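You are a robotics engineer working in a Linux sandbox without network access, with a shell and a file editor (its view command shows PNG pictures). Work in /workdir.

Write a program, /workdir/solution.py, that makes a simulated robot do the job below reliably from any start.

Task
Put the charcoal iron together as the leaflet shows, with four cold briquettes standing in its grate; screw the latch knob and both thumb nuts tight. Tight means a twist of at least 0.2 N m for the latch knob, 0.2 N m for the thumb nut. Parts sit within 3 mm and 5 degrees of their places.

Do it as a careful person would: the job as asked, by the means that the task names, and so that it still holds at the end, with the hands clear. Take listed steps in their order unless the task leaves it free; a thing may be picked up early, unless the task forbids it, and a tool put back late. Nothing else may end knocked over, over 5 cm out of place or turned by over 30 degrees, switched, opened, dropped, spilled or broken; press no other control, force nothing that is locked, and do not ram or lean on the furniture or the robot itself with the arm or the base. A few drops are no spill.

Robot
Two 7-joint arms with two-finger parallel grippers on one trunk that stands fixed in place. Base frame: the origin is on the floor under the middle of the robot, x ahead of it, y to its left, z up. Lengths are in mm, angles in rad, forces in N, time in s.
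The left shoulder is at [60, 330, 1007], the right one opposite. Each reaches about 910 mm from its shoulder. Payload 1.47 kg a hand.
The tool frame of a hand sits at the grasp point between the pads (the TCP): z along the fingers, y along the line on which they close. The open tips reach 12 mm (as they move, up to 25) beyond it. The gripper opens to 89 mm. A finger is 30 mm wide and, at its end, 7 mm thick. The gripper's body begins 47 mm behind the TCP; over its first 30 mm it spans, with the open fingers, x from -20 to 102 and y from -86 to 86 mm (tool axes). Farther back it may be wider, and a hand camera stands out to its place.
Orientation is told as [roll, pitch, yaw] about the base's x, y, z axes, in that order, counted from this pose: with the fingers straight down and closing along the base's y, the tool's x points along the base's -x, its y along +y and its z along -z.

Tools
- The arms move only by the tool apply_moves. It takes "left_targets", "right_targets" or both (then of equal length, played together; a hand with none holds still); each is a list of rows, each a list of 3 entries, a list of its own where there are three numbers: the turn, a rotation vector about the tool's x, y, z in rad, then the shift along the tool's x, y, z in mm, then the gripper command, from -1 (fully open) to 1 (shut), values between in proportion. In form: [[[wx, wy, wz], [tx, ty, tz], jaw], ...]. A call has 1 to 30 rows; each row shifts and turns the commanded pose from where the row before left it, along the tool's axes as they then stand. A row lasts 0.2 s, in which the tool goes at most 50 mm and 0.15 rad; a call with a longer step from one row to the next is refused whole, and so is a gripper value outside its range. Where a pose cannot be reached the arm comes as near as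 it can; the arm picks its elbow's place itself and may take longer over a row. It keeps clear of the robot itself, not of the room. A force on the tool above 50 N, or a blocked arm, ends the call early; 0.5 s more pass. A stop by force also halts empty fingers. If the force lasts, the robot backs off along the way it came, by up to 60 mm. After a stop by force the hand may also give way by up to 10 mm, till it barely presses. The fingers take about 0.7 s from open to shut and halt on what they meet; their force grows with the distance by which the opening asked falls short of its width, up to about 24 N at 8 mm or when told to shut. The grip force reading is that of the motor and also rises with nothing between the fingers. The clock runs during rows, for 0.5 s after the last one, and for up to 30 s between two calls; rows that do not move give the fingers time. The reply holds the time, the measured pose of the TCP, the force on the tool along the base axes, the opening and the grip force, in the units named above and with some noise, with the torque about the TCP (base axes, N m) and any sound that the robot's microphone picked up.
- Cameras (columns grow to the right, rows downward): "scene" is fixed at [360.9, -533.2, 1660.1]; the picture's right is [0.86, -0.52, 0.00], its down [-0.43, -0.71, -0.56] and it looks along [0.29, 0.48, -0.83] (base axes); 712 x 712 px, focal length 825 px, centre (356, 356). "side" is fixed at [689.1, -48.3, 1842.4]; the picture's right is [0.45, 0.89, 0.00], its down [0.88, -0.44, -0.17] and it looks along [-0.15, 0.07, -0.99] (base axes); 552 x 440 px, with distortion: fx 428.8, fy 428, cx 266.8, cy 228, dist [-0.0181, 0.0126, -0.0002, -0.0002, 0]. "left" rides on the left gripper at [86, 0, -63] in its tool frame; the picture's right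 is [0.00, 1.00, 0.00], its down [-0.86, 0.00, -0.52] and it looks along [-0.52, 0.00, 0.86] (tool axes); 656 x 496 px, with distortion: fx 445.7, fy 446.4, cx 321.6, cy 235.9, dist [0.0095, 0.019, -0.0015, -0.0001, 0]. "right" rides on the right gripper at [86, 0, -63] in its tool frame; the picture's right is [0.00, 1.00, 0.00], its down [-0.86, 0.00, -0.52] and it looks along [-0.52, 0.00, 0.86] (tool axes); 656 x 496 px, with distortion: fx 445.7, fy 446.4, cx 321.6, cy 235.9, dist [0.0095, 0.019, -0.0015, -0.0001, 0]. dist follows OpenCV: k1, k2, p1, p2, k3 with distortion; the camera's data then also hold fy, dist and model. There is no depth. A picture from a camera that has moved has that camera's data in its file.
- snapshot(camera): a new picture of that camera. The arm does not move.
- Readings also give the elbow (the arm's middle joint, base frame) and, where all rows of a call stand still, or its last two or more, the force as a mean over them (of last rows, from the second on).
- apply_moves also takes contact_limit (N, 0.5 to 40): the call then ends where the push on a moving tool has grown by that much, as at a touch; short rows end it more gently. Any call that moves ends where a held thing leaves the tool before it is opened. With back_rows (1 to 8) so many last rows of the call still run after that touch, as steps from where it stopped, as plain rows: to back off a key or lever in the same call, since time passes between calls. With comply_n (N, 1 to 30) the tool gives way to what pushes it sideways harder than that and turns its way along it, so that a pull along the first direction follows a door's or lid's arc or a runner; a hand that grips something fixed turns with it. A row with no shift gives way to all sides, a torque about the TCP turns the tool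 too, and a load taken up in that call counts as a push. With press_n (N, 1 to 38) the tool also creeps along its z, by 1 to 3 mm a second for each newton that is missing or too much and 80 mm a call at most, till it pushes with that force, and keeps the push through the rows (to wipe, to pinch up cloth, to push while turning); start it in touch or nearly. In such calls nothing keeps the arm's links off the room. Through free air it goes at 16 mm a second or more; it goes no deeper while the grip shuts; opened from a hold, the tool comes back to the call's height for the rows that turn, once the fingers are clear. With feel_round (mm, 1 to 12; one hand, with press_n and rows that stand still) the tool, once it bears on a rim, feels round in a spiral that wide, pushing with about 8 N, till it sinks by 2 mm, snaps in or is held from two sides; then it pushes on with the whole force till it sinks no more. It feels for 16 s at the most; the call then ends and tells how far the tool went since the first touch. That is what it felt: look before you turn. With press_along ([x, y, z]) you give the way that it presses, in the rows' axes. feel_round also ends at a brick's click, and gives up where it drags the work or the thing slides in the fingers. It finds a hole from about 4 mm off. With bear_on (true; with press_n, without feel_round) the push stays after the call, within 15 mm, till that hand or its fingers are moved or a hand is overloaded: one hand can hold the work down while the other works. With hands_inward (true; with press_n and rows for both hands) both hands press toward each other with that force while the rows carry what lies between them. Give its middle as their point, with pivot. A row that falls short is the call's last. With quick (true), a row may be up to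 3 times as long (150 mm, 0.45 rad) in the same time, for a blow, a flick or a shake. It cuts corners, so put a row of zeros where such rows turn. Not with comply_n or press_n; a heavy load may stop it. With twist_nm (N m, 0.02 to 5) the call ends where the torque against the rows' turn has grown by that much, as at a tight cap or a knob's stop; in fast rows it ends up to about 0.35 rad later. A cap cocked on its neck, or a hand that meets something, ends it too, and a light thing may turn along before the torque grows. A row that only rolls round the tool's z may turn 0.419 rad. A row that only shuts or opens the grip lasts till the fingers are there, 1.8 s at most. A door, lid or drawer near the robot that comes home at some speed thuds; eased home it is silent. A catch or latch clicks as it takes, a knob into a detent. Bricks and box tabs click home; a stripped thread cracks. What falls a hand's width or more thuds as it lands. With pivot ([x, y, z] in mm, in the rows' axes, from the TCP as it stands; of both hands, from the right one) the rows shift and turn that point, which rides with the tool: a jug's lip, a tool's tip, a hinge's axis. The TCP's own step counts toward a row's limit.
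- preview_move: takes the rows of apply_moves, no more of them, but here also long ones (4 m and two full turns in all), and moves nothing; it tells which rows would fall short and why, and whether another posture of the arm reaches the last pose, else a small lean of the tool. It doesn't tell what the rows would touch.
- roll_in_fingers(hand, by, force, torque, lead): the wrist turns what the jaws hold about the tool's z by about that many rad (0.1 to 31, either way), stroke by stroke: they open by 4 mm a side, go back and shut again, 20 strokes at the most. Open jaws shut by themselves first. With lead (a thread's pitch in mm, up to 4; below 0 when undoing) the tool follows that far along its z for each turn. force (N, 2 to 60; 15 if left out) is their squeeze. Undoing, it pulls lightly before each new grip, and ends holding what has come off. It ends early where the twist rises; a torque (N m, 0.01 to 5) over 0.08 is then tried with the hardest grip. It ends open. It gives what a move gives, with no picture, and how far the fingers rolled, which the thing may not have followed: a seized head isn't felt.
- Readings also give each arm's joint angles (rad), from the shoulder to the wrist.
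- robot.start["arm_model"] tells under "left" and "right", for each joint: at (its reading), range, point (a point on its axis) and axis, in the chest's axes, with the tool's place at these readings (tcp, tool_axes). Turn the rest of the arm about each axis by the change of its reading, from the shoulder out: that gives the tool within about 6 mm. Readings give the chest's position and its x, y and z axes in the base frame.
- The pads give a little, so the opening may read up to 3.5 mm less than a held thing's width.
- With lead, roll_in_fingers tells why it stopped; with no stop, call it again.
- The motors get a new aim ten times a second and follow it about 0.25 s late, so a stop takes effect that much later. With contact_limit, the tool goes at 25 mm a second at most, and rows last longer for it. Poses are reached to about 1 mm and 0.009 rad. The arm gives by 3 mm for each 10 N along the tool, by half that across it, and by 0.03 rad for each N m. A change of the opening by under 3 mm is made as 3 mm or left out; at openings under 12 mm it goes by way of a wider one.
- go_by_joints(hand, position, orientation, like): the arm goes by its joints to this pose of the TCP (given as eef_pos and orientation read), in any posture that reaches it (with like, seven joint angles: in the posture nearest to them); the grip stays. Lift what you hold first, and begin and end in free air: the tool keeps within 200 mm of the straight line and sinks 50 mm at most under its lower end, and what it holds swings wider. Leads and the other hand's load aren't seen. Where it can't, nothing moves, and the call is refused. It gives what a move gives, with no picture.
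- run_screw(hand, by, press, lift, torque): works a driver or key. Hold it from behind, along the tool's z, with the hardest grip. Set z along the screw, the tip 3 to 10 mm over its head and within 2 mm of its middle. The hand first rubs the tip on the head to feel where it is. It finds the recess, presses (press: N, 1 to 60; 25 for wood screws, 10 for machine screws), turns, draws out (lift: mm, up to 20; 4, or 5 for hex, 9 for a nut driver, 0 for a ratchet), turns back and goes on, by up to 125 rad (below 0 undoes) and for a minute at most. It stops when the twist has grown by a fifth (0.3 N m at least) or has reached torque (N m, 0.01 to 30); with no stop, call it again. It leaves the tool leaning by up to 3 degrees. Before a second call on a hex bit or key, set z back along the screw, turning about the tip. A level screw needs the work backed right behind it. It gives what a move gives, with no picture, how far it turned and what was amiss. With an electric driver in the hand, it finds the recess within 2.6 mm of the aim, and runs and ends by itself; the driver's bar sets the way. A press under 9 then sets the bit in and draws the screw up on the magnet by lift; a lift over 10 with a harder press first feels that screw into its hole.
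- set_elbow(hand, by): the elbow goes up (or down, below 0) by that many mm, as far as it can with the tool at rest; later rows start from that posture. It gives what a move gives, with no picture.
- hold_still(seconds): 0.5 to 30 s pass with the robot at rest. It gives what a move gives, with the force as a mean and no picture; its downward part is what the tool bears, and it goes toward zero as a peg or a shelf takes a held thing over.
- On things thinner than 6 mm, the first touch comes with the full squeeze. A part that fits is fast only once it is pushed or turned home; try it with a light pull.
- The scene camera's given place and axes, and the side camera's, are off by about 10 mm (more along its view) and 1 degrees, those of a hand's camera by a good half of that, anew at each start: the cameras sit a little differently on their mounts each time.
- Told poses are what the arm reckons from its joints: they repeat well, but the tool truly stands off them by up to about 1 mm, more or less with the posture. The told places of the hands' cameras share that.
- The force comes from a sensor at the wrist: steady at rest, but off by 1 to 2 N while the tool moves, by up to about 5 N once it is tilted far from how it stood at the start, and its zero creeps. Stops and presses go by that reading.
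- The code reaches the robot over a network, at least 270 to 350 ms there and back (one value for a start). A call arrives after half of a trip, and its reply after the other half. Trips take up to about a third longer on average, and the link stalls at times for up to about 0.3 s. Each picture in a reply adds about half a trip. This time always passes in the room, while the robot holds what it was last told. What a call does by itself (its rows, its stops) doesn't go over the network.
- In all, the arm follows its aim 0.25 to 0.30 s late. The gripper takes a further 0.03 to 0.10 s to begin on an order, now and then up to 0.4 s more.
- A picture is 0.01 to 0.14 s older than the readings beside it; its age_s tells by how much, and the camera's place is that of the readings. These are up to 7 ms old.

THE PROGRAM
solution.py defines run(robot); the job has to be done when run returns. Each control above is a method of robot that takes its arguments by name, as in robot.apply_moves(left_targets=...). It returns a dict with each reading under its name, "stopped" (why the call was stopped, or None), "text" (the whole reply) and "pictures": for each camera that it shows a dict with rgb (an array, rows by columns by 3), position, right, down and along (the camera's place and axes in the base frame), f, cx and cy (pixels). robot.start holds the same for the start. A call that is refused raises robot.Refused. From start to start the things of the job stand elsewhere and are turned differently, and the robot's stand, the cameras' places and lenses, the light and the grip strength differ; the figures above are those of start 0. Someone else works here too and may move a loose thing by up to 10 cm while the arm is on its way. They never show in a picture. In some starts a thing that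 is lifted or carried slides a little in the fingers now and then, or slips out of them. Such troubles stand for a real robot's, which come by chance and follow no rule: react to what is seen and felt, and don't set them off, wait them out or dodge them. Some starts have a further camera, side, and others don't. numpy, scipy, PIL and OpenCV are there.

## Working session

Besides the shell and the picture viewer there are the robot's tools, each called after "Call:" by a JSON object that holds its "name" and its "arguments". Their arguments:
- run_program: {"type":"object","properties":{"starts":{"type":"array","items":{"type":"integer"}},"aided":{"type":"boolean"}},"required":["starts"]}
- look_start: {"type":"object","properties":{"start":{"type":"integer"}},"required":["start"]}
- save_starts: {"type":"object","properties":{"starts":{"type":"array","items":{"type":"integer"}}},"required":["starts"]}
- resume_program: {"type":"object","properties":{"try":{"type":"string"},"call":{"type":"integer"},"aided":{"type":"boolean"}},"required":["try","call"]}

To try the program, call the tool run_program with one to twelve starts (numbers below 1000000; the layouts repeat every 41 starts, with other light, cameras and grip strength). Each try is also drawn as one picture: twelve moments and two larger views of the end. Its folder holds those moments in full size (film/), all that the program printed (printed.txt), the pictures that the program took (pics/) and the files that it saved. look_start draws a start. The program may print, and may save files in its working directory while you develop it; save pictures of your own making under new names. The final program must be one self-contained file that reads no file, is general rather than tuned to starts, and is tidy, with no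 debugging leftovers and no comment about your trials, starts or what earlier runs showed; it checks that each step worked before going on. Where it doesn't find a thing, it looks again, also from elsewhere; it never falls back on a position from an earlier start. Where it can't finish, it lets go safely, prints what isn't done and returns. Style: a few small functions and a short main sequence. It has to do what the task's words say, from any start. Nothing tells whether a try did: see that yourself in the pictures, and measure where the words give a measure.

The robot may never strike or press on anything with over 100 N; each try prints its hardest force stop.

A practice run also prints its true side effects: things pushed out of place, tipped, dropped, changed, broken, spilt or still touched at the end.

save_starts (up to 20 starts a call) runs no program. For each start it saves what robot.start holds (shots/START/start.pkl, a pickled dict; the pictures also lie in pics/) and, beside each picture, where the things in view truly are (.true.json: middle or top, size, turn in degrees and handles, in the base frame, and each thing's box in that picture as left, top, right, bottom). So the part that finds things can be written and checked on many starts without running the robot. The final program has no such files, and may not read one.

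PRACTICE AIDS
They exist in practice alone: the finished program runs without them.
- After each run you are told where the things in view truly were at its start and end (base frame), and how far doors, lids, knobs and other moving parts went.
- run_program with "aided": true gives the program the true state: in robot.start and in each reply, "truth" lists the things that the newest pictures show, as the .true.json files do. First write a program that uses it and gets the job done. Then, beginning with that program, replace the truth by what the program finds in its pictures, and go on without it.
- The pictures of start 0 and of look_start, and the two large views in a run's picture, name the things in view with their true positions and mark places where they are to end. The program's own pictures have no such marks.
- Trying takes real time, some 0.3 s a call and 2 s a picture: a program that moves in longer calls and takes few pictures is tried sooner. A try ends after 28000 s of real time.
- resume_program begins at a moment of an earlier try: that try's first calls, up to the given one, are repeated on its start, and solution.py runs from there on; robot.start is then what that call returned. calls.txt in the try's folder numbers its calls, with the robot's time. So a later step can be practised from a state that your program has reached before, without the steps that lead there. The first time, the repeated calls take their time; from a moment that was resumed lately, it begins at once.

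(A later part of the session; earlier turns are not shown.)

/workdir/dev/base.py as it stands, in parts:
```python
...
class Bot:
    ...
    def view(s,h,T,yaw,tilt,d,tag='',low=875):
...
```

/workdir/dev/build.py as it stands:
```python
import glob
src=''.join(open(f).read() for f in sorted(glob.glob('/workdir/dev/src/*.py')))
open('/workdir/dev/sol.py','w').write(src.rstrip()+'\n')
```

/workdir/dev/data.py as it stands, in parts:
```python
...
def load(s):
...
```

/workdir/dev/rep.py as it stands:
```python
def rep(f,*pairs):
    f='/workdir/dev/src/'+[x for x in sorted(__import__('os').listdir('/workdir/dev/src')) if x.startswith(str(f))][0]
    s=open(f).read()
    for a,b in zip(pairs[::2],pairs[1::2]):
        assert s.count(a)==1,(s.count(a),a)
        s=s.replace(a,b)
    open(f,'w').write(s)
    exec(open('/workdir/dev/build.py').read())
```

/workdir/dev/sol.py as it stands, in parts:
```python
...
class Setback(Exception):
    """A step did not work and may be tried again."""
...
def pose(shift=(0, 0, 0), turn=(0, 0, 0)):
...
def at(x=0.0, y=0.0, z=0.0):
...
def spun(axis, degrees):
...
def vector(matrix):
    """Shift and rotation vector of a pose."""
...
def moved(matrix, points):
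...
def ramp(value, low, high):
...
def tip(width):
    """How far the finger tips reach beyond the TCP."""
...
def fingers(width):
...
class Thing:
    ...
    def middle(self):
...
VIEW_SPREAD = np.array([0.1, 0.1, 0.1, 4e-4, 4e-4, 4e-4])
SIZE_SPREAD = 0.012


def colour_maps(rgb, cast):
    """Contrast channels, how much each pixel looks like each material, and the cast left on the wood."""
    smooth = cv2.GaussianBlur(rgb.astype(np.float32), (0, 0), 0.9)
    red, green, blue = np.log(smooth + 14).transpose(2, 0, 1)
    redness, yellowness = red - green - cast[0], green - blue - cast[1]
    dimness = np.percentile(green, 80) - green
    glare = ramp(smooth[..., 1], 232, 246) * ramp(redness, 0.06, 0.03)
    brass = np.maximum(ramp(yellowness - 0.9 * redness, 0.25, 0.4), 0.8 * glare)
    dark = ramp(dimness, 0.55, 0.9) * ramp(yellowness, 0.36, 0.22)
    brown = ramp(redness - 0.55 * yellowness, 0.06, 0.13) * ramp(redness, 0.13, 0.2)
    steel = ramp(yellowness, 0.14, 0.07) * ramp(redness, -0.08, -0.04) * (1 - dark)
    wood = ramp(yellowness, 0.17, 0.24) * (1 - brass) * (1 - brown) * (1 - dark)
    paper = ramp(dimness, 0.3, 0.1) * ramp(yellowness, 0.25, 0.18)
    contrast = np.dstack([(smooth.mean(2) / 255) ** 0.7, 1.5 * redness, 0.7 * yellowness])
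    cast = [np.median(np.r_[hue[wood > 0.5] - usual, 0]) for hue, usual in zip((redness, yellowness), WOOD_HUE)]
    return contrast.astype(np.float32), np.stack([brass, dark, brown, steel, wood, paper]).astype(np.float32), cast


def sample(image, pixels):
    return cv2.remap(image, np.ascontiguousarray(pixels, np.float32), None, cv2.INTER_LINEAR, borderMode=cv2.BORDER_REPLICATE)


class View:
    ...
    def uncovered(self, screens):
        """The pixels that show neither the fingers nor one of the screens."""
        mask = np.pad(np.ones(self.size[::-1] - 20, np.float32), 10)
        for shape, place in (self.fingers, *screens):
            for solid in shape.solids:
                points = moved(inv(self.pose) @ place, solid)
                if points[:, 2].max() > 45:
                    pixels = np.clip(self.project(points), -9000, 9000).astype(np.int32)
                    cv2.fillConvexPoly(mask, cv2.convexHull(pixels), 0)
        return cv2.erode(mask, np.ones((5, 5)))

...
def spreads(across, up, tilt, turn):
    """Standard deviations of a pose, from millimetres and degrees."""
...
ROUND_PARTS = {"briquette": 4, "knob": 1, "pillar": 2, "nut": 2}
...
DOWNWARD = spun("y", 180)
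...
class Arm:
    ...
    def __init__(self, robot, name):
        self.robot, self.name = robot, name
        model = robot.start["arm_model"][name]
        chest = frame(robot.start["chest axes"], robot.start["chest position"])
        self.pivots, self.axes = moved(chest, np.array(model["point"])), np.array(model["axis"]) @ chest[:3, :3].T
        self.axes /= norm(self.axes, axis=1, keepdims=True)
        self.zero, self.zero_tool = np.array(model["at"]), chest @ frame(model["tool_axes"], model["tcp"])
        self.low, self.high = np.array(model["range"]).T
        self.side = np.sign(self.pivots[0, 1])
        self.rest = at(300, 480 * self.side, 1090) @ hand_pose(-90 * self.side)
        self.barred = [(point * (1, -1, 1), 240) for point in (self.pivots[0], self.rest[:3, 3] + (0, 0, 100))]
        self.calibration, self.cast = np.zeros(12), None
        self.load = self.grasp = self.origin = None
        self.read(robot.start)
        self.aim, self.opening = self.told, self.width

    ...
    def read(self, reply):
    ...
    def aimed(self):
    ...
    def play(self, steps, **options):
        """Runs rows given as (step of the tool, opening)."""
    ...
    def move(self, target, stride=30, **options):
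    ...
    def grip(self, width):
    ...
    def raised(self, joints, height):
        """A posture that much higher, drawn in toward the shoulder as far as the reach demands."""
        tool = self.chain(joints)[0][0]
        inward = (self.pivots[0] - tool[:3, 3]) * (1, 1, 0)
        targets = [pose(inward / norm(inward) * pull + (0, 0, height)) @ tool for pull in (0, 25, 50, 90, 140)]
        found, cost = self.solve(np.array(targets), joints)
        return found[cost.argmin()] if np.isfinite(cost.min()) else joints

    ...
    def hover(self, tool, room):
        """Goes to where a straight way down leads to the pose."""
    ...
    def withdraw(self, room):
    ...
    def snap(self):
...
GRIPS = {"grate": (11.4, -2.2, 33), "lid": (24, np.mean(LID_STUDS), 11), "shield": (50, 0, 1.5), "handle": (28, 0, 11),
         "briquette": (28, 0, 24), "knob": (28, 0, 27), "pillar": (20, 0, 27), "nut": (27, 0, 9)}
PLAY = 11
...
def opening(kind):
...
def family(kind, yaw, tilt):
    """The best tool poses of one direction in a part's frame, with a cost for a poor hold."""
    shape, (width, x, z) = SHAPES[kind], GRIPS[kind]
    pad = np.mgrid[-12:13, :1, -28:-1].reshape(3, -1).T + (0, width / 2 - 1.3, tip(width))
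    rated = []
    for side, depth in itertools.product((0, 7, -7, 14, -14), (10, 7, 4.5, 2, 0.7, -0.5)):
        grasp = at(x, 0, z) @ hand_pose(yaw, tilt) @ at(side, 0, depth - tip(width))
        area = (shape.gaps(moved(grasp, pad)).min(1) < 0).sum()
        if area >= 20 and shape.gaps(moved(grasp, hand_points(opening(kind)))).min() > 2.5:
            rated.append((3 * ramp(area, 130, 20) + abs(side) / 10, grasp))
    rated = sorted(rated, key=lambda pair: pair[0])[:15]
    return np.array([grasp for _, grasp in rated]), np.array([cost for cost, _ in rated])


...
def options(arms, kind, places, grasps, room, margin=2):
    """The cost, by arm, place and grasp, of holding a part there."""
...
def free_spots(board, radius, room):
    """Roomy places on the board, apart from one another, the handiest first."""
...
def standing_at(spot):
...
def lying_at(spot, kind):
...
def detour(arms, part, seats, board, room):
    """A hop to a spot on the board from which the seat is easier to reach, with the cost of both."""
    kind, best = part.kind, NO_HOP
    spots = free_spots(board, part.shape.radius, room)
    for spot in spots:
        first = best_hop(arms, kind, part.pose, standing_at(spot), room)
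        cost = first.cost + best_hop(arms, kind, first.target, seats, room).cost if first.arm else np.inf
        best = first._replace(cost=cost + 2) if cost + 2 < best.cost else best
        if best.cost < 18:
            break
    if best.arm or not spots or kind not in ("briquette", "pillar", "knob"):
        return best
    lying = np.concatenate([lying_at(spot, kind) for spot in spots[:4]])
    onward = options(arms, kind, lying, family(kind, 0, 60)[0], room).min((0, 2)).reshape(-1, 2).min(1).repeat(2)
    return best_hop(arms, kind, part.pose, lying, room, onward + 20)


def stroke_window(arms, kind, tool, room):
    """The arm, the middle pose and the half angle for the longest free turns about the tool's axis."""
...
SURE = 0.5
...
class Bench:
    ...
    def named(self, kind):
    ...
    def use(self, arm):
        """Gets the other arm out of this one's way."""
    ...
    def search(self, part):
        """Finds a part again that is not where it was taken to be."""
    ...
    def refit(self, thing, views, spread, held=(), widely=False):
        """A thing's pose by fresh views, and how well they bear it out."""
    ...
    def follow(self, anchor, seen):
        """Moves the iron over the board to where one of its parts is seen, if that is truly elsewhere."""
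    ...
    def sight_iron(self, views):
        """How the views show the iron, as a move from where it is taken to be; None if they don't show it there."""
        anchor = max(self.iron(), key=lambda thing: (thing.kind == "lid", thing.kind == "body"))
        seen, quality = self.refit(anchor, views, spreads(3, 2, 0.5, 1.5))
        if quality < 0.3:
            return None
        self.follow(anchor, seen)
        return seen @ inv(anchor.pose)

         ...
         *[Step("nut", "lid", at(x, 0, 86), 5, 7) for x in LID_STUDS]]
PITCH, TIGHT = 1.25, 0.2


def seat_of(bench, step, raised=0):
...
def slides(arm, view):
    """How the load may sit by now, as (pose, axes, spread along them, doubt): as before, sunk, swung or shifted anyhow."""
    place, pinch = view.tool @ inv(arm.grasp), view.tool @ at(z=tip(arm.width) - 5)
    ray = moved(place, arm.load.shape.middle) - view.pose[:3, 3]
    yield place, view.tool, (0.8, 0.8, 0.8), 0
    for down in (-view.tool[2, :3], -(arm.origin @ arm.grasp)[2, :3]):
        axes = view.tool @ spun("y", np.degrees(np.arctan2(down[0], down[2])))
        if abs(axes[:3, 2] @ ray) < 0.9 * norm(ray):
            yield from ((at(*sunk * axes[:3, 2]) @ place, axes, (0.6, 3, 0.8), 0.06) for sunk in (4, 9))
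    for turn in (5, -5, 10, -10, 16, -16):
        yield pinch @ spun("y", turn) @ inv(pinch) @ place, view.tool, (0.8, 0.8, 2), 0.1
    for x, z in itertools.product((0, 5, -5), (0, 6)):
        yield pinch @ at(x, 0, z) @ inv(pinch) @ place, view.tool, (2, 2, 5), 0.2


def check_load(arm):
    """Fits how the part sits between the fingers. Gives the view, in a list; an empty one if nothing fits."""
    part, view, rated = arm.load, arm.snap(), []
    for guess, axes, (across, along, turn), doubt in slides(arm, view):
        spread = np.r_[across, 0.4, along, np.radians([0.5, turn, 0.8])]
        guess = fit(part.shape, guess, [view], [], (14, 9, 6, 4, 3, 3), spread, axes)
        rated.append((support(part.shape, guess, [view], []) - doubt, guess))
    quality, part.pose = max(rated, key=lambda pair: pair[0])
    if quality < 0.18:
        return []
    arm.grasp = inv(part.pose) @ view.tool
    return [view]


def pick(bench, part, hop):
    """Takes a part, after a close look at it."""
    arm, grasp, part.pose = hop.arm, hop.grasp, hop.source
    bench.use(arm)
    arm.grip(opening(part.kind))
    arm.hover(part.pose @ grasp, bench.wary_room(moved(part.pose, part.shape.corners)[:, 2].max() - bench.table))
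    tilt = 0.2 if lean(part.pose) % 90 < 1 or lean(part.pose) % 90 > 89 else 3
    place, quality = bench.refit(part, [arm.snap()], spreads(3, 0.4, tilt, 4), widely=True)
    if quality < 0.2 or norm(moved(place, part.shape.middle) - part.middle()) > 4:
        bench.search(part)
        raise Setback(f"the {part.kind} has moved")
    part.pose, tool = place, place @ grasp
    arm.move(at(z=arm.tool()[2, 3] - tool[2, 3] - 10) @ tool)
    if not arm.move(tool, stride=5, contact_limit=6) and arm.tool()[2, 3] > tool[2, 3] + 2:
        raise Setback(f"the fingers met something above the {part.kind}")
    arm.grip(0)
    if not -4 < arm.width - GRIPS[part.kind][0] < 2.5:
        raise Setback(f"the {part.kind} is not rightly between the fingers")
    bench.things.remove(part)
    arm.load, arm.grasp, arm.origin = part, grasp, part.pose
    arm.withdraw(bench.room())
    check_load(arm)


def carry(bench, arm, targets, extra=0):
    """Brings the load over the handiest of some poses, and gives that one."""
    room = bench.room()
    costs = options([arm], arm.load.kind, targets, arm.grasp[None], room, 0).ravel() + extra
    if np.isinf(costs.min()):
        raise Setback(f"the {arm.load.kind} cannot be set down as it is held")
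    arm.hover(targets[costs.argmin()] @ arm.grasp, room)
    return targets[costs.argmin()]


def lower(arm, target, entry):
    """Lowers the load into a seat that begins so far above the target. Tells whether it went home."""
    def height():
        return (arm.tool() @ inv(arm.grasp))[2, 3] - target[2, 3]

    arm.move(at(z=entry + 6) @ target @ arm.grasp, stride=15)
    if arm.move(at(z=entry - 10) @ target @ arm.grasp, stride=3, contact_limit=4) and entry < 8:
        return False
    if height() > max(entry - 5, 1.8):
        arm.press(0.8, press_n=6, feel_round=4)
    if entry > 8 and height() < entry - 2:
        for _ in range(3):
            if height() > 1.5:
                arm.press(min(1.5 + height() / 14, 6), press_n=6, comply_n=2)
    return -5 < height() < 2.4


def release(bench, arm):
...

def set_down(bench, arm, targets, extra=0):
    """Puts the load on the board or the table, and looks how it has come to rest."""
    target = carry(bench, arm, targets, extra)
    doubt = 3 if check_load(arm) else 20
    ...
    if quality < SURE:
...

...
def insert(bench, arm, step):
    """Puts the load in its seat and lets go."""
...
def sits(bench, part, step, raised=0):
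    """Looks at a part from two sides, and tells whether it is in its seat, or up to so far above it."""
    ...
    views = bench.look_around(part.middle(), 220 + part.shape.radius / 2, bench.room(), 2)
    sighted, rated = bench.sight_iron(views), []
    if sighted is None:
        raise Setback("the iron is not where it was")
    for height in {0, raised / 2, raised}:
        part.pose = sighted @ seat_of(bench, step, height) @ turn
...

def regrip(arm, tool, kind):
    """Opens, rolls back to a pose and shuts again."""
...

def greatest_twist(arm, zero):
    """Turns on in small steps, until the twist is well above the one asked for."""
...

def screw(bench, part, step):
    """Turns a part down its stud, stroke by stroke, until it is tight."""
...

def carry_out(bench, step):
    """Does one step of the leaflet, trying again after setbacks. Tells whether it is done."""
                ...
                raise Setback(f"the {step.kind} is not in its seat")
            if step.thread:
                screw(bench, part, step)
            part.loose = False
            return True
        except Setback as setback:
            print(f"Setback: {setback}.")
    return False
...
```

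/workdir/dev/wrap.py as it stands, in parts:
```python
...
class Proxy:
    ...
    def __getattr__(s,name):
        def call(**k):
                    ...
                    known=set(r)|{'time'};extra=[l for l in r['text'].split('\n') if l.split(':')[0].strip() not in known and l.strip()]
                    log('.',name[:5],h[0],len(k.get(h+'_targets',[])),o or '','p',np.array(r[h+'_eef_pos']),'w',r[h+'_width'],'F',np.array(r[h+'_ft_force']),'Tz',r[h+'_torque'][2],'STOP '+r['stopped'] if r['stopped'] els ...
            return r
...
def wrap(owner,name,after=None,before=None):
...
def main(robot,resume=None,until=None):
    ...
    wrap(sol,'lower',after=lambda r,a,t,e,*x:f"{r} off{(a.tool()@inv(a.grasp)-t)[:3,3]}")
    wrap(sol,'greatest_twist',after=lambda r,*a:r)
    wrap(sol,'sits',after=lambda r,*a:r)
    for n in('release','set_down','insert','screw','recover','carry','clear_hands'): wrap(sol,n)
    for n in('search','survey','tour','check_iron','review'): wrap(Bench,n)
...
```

```bash
cd /workdir; PYTHONPATH=/workdir/dev python3 - <<'E'
from rep import rep
rep(3,'''SIZE_SPREAD = 0.012
''','''SIZE_SPREAD = 0.012
UNIT = 4096
''',
'''    """Contrast channels, how much each pixel looks like each material, and the cast left on the wood."""''',
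'''    """Contrast channels and each pixel's likeness to each material, in parts of UNIT; and the cast left on the wood."""''',
'''    return contrast.astype(np.float32), np.stack([brass, dark, brown, steel, wood, paper]).astype(np.float32), cast
''','''    return (UNIT * contrast).astype(np.int16), (UNIT * np.stack([brass, dark, brown, steel, wood, paper])).astype(np.int16), cast
''',
'''    return cv2.remap(image, np.ascontiguousarray(pixels, np.float32), None, cv2.INTER_LINEAR, borderMode=cv2.BORDER_REPLICATE)
''','''    pixels = np.ascontiguousarray(pixels, np.float32)
    return cv2.remap(image, pixels, None, cv2.INTER_LINEAR, borderMode=cv2.BORDER_REPLICATE) / np.float32(UNIT)
''',
'np.pad(np.ones(self.size[::-1] - 20, np.float32), 10)','np.pad(np.full(self.size[::-1] - 20, UNIT, np.int16), 10)')
rep(5,'self.load = self.grasp = self.origin = None','self.load = self.grasp = self.taken = None',
'return found[cost.argmin()] if np.isfinite(cost.min()) else joints','return found[cost.argmin() if np.isfinite(cost.min()) else -1]')
rep(6,'''            rated.append((3 * ramp(area, 130, 20) + abs(side) / 10, grasp))''',
'''            swinging = 3 * abs(grasp[1, 1]) if kind == "lid" else 0
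            rated.append((3 * ramp(area, 130, 20) + abs(side) / 10 + swinging, grasp))''',
'''    if best.arm or not spots or kind not in ("briquette", "pillar", "knob"):''','''    if best.arm or not spots or kind not in ROUND_PARTS:''')
rep(7,'''        if quality < 0.3:
            return None
        self.follow(anchor, seen)
''','''        if quality < 0.35:
            return None
        self.follow(anchor, seen)
''')
rep(8,'''    yield place, view.tool, (0.8, 0.8, 0.8), 0
    for down in (-view.tool[2, :3], -(arm.origin @ arm.grasp)[2, :3]):''','''    yield place, view.tool, (0.8, 0.8, 0.8, 0.8), 0
    for down in (-view.tool[2, :3], -arm.taken[2, :3]):''',
'(0.6, 3, 0.8), 0.06)','(0.6, 3, 0.8, 0.8), 0.06)',
'''view.tool, (0.8, 0.8, 2), 0.1
''','''view.tool, (0.8, 0.8, 2, 0.8), 0.1
    for turn in (3, -3, 7, -7) if arm.load.kind == "lid" else ():
        yield pinch @ spun("z", turn) @ inv(pinch) @ place, view.tool, (0.8, 0.8, 2, 2), 0.1
''',
'(2, 2, 5), 0.2','(2, 2, 5, 0.8), 0.2',
'''    for guess, axes, (across, along, turn), doubt in slides(arm, view):
        spread = np.r_[across, 0.4, along, np.radians([0.5, turn, 0.8])]''','''    for guess, axes, (across, along, swing, twist), doubt in slides(arm, view):
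        spread = np.r_[across, 0.4, along, np.radians([0.5, swing, twist])]''',
'''    if quality < 0.2 or norm(moved(place, part.shape.middle) - part.middle()) > 4:
        bench.search(part)
        raise Setback(f"the {part.kind} has moved")
    part.pose, tool = place, place @ grasp
''','''    astray = norm(moved(place, part.shape.middle) - part.middle()) > 3
    if quality < (SURE if astray else 0.2):
        bench.search(part)
        raise Setback(f"the {part.kind} is not where it was")
    part.pose, tool = place, place @ grasp
    if astray and np.isinf(options([arm], part.kind, place[None], grasp[None], bench.room(part)).min()):
        raise Setback(f"the {part.kind} has moved")
''',
'''    arm.grip(0)
    if not -4''','''    if part.kind == "lid":
        arm.move(tool @ at(z=5), stride=1, contact_limit=3)
    arm.grip(0)
    if not -4''',
'''    arm.load, arm.grasp, arm.origin = part, grasp, part.pose
''','''    arm.load, arm.taken = part, arm.tool()
    arm.grasp = grasp @ at(*(inv(tool) @ arm.taken)[:3, 3] * (1, 0, 1))
''',
'def carry(bench, arm, targets, extra=0):','def carry(bench, arm, targets):',
'room, 0).ravel() + extra','room, 0).ravel()',
'''    arm.move(at(z=entry + 6) @ target @ arm.grasp, stride=15)
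    if arm.move(at(z=entry - 10)''','''    if not arm.move(at(z=entry + 6) @ target @ arm.grasp, stride=5, contact_limit=8):
        return False
    if arm.move(at(z=entry - 10)''',
'''def set_down(bench, arm, targets, extra=0):''','''def set_down(bench, arm, targets):''',
'carry(bench, arm, targets, extra)','carry(bench, arm, targets)',
'''    sighted, rated = bench.sight_iron(views), []
    if sighted is None:
        raise Setback("the iron is not where it was")
''','''    sighted, rated = None if part.kind == "lid" else bench.sight_iron(views), []
    sighted = np.eye(4) if sighted is None else sighted
''')
s=open('/workdir/dev/src/8_steps.py').read()
a=s.index('def regrip');b=s.index('def greatest_twist');c=s.index('def screw');d=s.index('def carry_out')
s=s[:a]+'''def regrip(arm, tool, kind, free):
    """Opens, rolls back to a pose and shuts again. Gives that pose, moved toward where the force is as with free fingers."""
    roll = np.degrees(vector(inv(arm.aimed()) @ tool)[5])
    back = [(np.eye(4), opening(kind))] + [(spun("z", roll / 8), opening(kind))] * 8
    shift = inv(arm.aimed() @ spun("z", roll)) @ tool
    arm.play(back + [(shift, opening(kind)), (np.eye(4), opening(kind)), (np.eye(4), 0)])
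    if abs(arm.width - GRIPS[kind][0]) > 4:
        raise Setback(f"the {kind} is not between the fingers")
    across = arm.told[:3, 1]
    return at(*np.clip(0.08 * (arm.force - free) @ across, -0.6, 0.6) * across) @ tool


'''+s[b:c]+'''def tighten(arm, tool, half, kind):
    """Turns a part on in strokes about a pose. Gives the greatest twist that it has borne.

    If the fingers slip before the twist is well above the one asked for, further strokes draw the part tighter.
    """
    start, free, zero, twist = tool @ spun("z", -half), arm.force, arm.torque[2], 0
    stroke = [(at(z=PITCH * half / 180), 0)] + [(spun("z", 2 * half / (half // 4)), 0)] * int(half // 4)
    for _ in range(int(9 * 180 / half) + 4):
        start = regrip(arm, start, kind, free)
        if not arm.play(stroke, twist_nm=0.16):
            start = regrip(arm, start, kind, free)
            twist = greatest_twist(arm, zero)
        if twist > TIGHT / 2:
            break
    if not TIGHT / 2 < twist < 1.5 * TIGHT:
        return twist
    for _ in range(int(600 / half)):
        start = regrip(arm, start, kind, free)
        arm.play(stroke)
    regrip(arm, start, kind, free)
    return max(twist, greatest_twist(arm, zero))


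def screw(bench, part, step):
    """Turns a part down its stud until it is tight."""
    height = seat_of(bench, step)[2, 3] + TURNING_HEIGHTS[part.kind]
    tool = at(*part.pose[:2, 3], height) @ DOWNWARD @ at(z=-tip(GRIPS[part.kind][0]))
    arm, tool, half = stroke_window(bench.arms, part.kind, tool, bench.room(part))
    bench.use(arm)
    arm.grip(opening(part.kind))
    arm.hover(tool, bench.room())
    place, quality = bench.refit(part, [arm.snap()], spreads(1, 0.4, 0.1, 1))
    tool = at(*(place - part.pose)[:2, 3] * (quality > 0.4)) @ tool
    if not arm.move(tool, stride=5, contact_limit=6):
        raise Setback(f"the fingers met something beside the {part.kind}")
    twist = tighten(arm, tool, half, part.kind)
    arm.grip(opening(part.kind))
    arm.withdraw(bench.room())
    if twist < TIGHT or not sits(bench, part, step):
        raise Setback(f"the {part.kind} is not screwed home")


def unload(bench, arm):
    """Puts the load down: a round part on a free spot if that can be done, anything else where it was taken."""
    part, room = arm.load, bench.room()
    spots = free_spots(bench.named("board")[0].pose, part.shape.radius, room)[:5] if part.kind in ROUND_PARTS else []
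    for places in [standing_at(spot) for spot in spots] + [lying_at(spot, part.kind) for spot in spots]:
        if np.isfinite(options([arm], part.kind, places, arm.grasp[None], room, 0).min()):
            return set_down(bench, arm, places)
    arm.hover(arm.taken, room)
    arm.move(at(z=-3) @ arm.taken, stride=3, contact_limit=3)
    bench.search(release(bench, arm))


def recover(bench):
    """After a setback: puts down what is held, frees the hand and finds what was lost."""
    arm = bench.active
    part = arm.load
    if part and arm.width < GRIPS[part.kind][0] - 6:
        arm.load, part.pose = None, at(*(arm.tool() - arm.taken)[:2, 3]) @ arm.taken @ inv(arm.grasp)
        arm.withdraw(bench.room())
        return bench.search(part)
    if not part and arm.opening == 0:
        arm.grip(arm.width + PLAY)
    arm.withdraw(bench.room())
    if part:
        unload(bench, arm)


'''+s[d:]
open('/workdir/dev/src/8_steps.py','w').write(s)
rep(8,'PITCH, TIGHT = 1.25, 0.2\n','PITCH, TIGHT = 1.25, 0.2\nTURNING_HEIGHTS = {"knob": 24.5, "nut": 3}\n',
'''            if step.thread:
                screw(bench, part, step)
            part.loose = False
''','''            part.loose = False
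            if step.thread:
                screw(bench, part, step)
''')
E
sed -i "s/for n in('release','set_down'/for n in('unload','release','set_down'/; s/wrap(sol,'greatest_twist',after=lambda r,\*a:r)/wrap(sol,'greatest_twist',after=lambda r,*a:r);wrap(sol,'tighten',before=lambda a,t,h,k:h,after=lambda r,*a:r)/; s/'Tz',r\[h+'_torque'\]\[2\],/'Tz',r[h+'_torque'][2],'G',r[h+'_gripper_force'],/" dev/wrap.py; grep -n "origin" dev/src/*.py dev/*.py | grep -v sol.py | cut -c1-160; cat dev/o1.py | head -40; cat dev/data.py
```

```text
dev/src/1_geometry.py:32:def frame(axes, origin):
dev/src/1_geometry.py:33:    return pose(origin, Rotation.from_matrix(np.transpose(axes)).as_rotvec())
dev/h6.py:16:    a.load=Thing(kind,place);a.snap=lambda:v;a.origin=first[1]@inv(first[0]);a.grasp=cur;a.taken=first[1]
dev/sol_020.py:32:def frame(axes, origin):
dev/sol_020.py:33:    return pose(origin, Rotation.from_matrix(np.transpose(axes)).as_rotvec())
dev/sol_020.py:702:        self.load = self.grasp = self.origin = None
dev/sol_020.py:1238:    arm.load, arm.grasp, arm.origin = part, grasp, part.pose
dev/sol_020.py:1393:        arm.load, part.pose = None, at(*arm.tool()[:2, 3], arm.origin[2, 3]) @ pose(turn=vector(arm.origin)[3:])
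dev/sol_020.py:1401:        places = [alike(part.kind, arm.origin)] + [standing_at(spot) for spot in spots]
"offline: survey on saved views"
import sys,time
from data import *
for s in map(int,sys.argv[1:]):
    arms,views,T=load(s);t0=time.time()
    b=Bench.__new__(Bench);b.arms=list(arms.values());b.active=b.arms[0];b.things=[];b.table=TABLE
    over=[v for k,v in enumerate(views) if k==0 or v.arm is not views[k-1].arm];it=iter(over)
    b.look=lambda *a:[next(it)];b.tour=lambda *a:[v for v in views if v not in over] if not a else print('  TOUR') or [];b.look_around=lambda p,*a:print('  around',p,b.missing()) or []
    import sol;c0=sol.candidates;Q=[]
    def cand(kind,n,*a):
        r=c0(kind,n+1,*a);Q.append(kind[:2]+':'+','.join(f'{q:.2f}' for q,_ in r));return r[:n]
    sol.candidates=cand
    try: b.survey()
    except Setback as e: print(e)
    sol.candidates=c0
    out=[]
    for t in b.things:
        if t.kind in('board','leaflet'): continue
        m=t.middle();o=min([x for x in T if x['kind']==t.kind],key=lambda x:norm(x['centre']-m));d=norm(o['centre']-m)
        if d>2.5 or abs(lean(t.pose)-o['tilt'])>4: out.append(f"{t.kind} {d:.1f} {lean(t.pose):.0f}~{o['tilt']}")
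    print(s,round(time.time()-t0),' '.join(Q),out,flush=True)
    pickle.dump(([a.calibration for a in b.arms],[(t.kind,t.pose) for t in b.things]),open(f'/tmp/all{s}.pkl','wb'))
"offline survey data"
import pickle,cv2,sys,glob,numpy as np
sys.path.insert(0,'/workdir/dev')
from sol import *
class R:
    class Refused(Exception): pass
SETS={int(f.split('start')[1].split('/')[0]):f for f in sorted(glob.glob('/workdir/runs/01[78]_start*/survey.pkl'))}
KIND={'fire grate':'grate','charcoal briquette':'briquette','iron lid':'lid','heat shield':'shield','handle pillar':'pillar','wooden handle':'handle','latch knob':'knob','thumb nut':'nut','charcoal iron':'body','iron parts board':'board','iron leaflet':'leaflet'}
def load(s):
    d=pickle.load(open(SETS[s],'rb'));r=R();r.start=d['start']
    arms={n:Arm(r,n) for n in('left','right')};views=[]
    for p in d['pics']:
        a=arms[p['name']];a.joints,a.width=p['joints'],p['width'];pic=dict(p['pic']);pic['rgb']=cv2.imdecode(pic['rgb'],1)
        v=View(a,pic);v.rgb=cv2.undistort(pic['rgb'],np.c_[np.r_[np.diag(v.focal),[[0,0]]],[*v.centre,1]],np.array(pic['dist'],float));v.truth=p['truth'];views.append(v)
    T=[]
    for tr in [v.truth for v in views[::-1]]+[d['start']['truth']]:
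        for t in (tr if isinstance(tr,list) else tr['things']):
            if t['name'] in KIND and not any(o['name']==t['name'] and norm(np.subtract(o['centre'],t['centre']))<15 for o in T): T.append(t)
    for t in T: t['kind']=KIND[t['name']]
    return arms,views,T
def draw(v,things,scale=1,img=None,col=(255,0,255)):
    im=cv2.resize(v.rgb if img is None else img,None,fx=scale,fy=scale,interpolation=cv2.INTER_CUBIC)
    for t in things:
        c,p,n,l=v.contours(t.shape,t.pose,[])
        for q in v.project(p): cv2.circle(im,tuple(np.round(((q+.5)*scale-.5)*16).astype(int).tolist()),int(8*max(1,scale/2)),col,-1,cv2.LINE_AA,4)
    return im
def true_pose(t):
    k=t['kind'];sh=SHAPES[k];c=np.array(t['centre'],float)
    if k=='board': return at(*c)@spun('z',t['yaw'])
    if k=='grate': return at(*c)@spun('z',t['yaw'])@at(0,0,-23)
    return at(*c)@spun('z',t['yaw'])@spun('x',t['tilt'])@at(*-sh.middle)
def big(T): return [Thing(t['kind'],true_pose(t)) for t in T if t['kind'] in('board','body','lid','grate','shield','handle')]
np.set_printoptions(precision=2,suppress=True,linewidth=200)
def loadcal(s):
    arms,views,T=load(s);c,th=pickle.load(open(f'/tmp/cal{s}.pkl','rb'))
    for a,x in zip(arms.values(),c): a.calibration=x
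    for v in views: v.update()
    return arms,views,T,[Thing(*x) for x in th]
def crop(v,t,size=480,margin=12,others=()):
    px=v.project(moved(inv(v.pose)@t.pose,t.shape.corners));lo=px.min(0)-margin;hi=px.max(0)+margin
    sc=size/(hi-lo).max();M=np.array([[sc,0,-lo[0]*sc],[0,sc,-lo[1]*sc]])
    im=cv2.warpAffine(v.rgb,M,(size,size),flags=cv2.INTER_CUBIC);im=(255*(im/255.)**.7).astype(np.uint8)
    c,p,n,l=v.contours(t.shape,t.pose,screens_for(others,t))
    for q in v.project(p): cv2.circle(im,tuple(np.round((q-lo)*sc*16).astype(int).tolist()),14,(255,0,255),-1,cv2.LINE_AA,4)
    return im
def best_views(t,views,th,n):
    return sorted(views,key=lambda v:-v.contours(t.shape,t.pose,screens_for(th,t))[3].sum())[:n]
def zoom(v,P,mm=60,size=480,things=(),all=None):
    l=moved(inv(v.pose),np.array(P,float));q=v.project(l);r=mm/2*v.focal[0]/l[2];lo=q-r;sc=size/(2*r)
    im=cv2.warpAffine(v.rgb,np.array([[sc,0,-lo[0]*sc],[0,sc,-lo[1]*sc]]),(size,size),flags=cv2.INTER_CUBIC);im=(255*(im/255.)**.7).astype(np.uint8)
    for t in things:
        c,p,n,l=v.contours(t.shape,t.pose,screens_for(things if all is None else all,t))
        for q in v.project(p): cv2.circle(im,tuple(np.round((q-lo)*sc*16).astype(int).tolist()),18,(255,0,255),-1,cv2.LINE_AA,4)
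    return im
def loadall(s):
    arms,views,T=load(s);c,th=pickle.load(open(f'/tmp/all{s}.pkl','rb'))
    for a,x in zip(arms.values(),c): a.calibration=x
    for v in views: v.update()
    return arms,views,T,[Thing(*x) for x in th]
def runviews(run,want=lambda d:True):
    "views of a wrapped run, each with .d (its record), .things, .held"
    D=pickle.load(open(f'/workdir/runs/{run}/views.pkl','rb'));r=R();r.start=D['start']
    files=sorted(f for f in glob.glob(f'/workdir/runs/{run}/pics/*.png') if not f.split('/')[-1].startswith('000'))
    files=files[len(files)-len(D['views']):]
    for k,(d,f) in enumerate(zip(D['views'],files)):
        if not want(d): continue
        a=Arm(r,d['name']);a.joints,a.width,a.calibration,a.cast=d['joints'],d['width'],d['cal'],d['cast']
        pic=dict(d['pic'],rgb=cv2.imread(f)[...,::-1].copy());v=View(a,pic);v.d=d;v.k=k
        v.rgb=cv2.undistort(pic['rgb'],np.c_[np.r_[np.diag(v.focal),[[0,0]]],[*v.centre,1]],np.array(pic['dist'],float))
        v.things=[Thing(*x) for x in d['things']];yield v
def tru(v,kind,m):
    c=[t for t in v.d['truth'] if KIND.get(t['name'])==kind]
    return min(c,key=lambda t:norm(t['centre']-m)) if c else dict(centre=np.full(3,np.nan),tilt=np.nan,yaw=np.nan)
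```

```bash
cd /workdir; PYTHONPATH=/workdir/dev python3 - <<'E'
from rep import rep
rep(7,'''        if quality < 0.35:
            return None
        self.follow(anchor, seen)
''','''        if quality < 0.25:
            return None
        if quality > 0.4:
            self.follow(anchor, seen)
''',
'''    def follow(self, anchor, seen):''','''    def next_parts(self, kind):
        """The loose parts of a kind; those that lie in or on the iron come before all others."""
        body, = self.named("body")
        loose = [part for part in self.named(kind) if part.loose]
        return [part for part in loose if (np.abs(moved(inv(body.pose), part.middle())[:2]) < (125, 55)).all()] or loose

    def follow(self, anchor, seen):''')
rep(8,'for part in bench.named(step.kind) if part.loose]','for part in bench.next_parts(step.kind)]',
'if not sits(bench, part, step, step.thread):','if not any(sits(bench, part, step, step.thread) for _ in range(2)):')
E
cd dev; (python3 o1.py 4 19 & python3 o1.py 21 26; wait); cat o2.py | head -30; python3 o2.py 4 21 | cut -c1-400
```

```text
4 42 bo:0.62,0.12 li:0.62,0.16 gr:0.60,0.25 sh:0.81,0.41 ha:0.78 br:0.68,0.67,0.64,0.60,0.23 kn:0.75 pi:0.73,0.66,0.29 nu:0.69,0.69,0.36 []
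21 43 bo:0.68,0.18 li:0.61,0.16 gr:0.69,0.21 sh:0.87,0.40 ha:0.82,0.32 br:0.80,0.72,0.71,0.69,0.31 kn:0.71,0.18 pi:0.70,0.67,0.34 nu:0.76,0.70,0.36 []
19 44 bo:0.65,0.16 li:0.64,0.19 gr:0.64,0.24 sh:0.82,0.41 ha:0.79,0.21 br:0.73,0.71,0.67,0.58,0.47 kn:0.64 pi:0.69,0.66,0.35 nu:0.73,0.69,0.42 []
26 43 bo:0.73,0.11 li:0.68,0.18 gr:0.70,0.17 sh:0.88,0.47 ha:0.86,0.22 br:0.78,0.73,0.72,0.51,0.40 kn:0.71 pi:0.77,0.72,0.30 nu:0.77,0.72,0.32 []
"offline: planner"
import sys,time
from data import *
import sol
def desc(kind,place,tool):
    t=tool;return f"tilt{np.degrees(np.arcsin(np.clip(t[2,0],-1,1))):.0f}"
for s in map(int,sys.argv[1:]):
    d=pickle.load(open(SETS[s],'rb'));r=R();r.start=d['start']
    b=Bench(r);c,th=pickle.load(open(f'/tmp/all{s}.pkl','rb'));b.things=[Thing(*x) for x in th];b.table=b.things[0].pose[2,3]-12
    out=[];T0=time.time()
    def pick(bench,part,hop):
        arm=hop.arm;arm.load,arm.grasp=part,hop.grasp;bench.things.remove(part)
        t=hop.source@hop.grasp
        out.append(f"{arm.name[0]}{lean(part.pose):.0f}/{np.degrees(np.arcsin(t[2,0])):.0f}/{np.degrees(np.arcsin(hop.grasp[2,0])):.0f}:{hop.cost:.0f}")
    def set_down(bench,arm,targets):
        target=targets[options([arm],arm.load.kind,targets,arm.grasp[None],bench.room()).argmin()]
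        part,arm.load=arm.load,None;part.pose=target;bench.things.append(part);out.append(f">({target[0,3]:.0f},{target[1,3]:.0f})")
    sol.pick,sol.set_down=pick,set_down
    for step in STEPS:
        t0=time.time();out.append('| '+step.kind[:2])
        try:
            arm=sol.fetch(b,step);host,=b.named(step.host)
            targets=alike(step.kind,host.pose@step.seat@at(z=step.thread))
            costs=options([arm],step.kind,targets,arm.grasp[None],b.room()).ravel();out.append(f"c{costs.min():.0f}")
            part,arm.load=arm.load,None;part.pose=targets[costs.argmin()]
        except Setback as e:
            out.append('FAIL');part=[p for p in b.named(step.kind) if p.loose][0];b.things.remove(part);part.pose=b.named(step.host)[0].pose@step.seat@at(z=step.thread)
        b.things.append(part);part.loose=False
        if step.thread:
            seat=b.named(step.host)[0].pose@step.seat;width,_,height=GRIPS[part.kind]
4 18 | gr l0/-0/-0:0 c0 | br l0/-0/-0:1 c0 | br l0/-0/-0:0 c0 | br l0/-0/-0:0 c0 | br l0/0/-0:2 c1 | li r0/-0/-0:4 c1 | kn l90/60/-30:7 c1 wl55 | sh r0/-15/-15:4 c0 | pi l0/-0/-0:1 c1 | pi l90/-15/75:9 c1 | ha r0/15/15:2 c0 | nu r0/15/15:4 c1 wl85 | nu l29/16/45:14 c0 wl85
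21 13 | gr l0/-0/-0:0 c0 | br l0/-0/-0:1 c0 | br l0/-0/-0:0 c0 | br l0/15/15:2 c0 | br r90/45/-45:10 >(505,156) r0/15/15:3 c1 | li r0/-0/-0:3 c0 | kn r90/-30/60:10 c0 wr55 | sh r0/-0/-0:2 c0 | pi l0/-0/-0:1 c1 | pi r0/-0/-0:1 c1 | ha r0/0/-0:0 c0 | nu l0/0/-0:1 c0 wl85 | nu r0/-0/-0:3 c0 wr85
```

```bash
cd /workdir; cat > solution.py <<'E'
import sys
sys.path.insert(0, '/workdir/dev')
import wrap
def run(robot):
    wrap.main(robot)
E
cp dev/sol.py dev/sol_026.py; python3 -m pyflakes dev/sol.py 2>&1 | head; (while true; do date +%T; free -m | sed -n 2p; uptime; sleep 240; done > /tmp/mon.txt 2>&1 &)
```

```text
python3.13: No module named pyflakes
```

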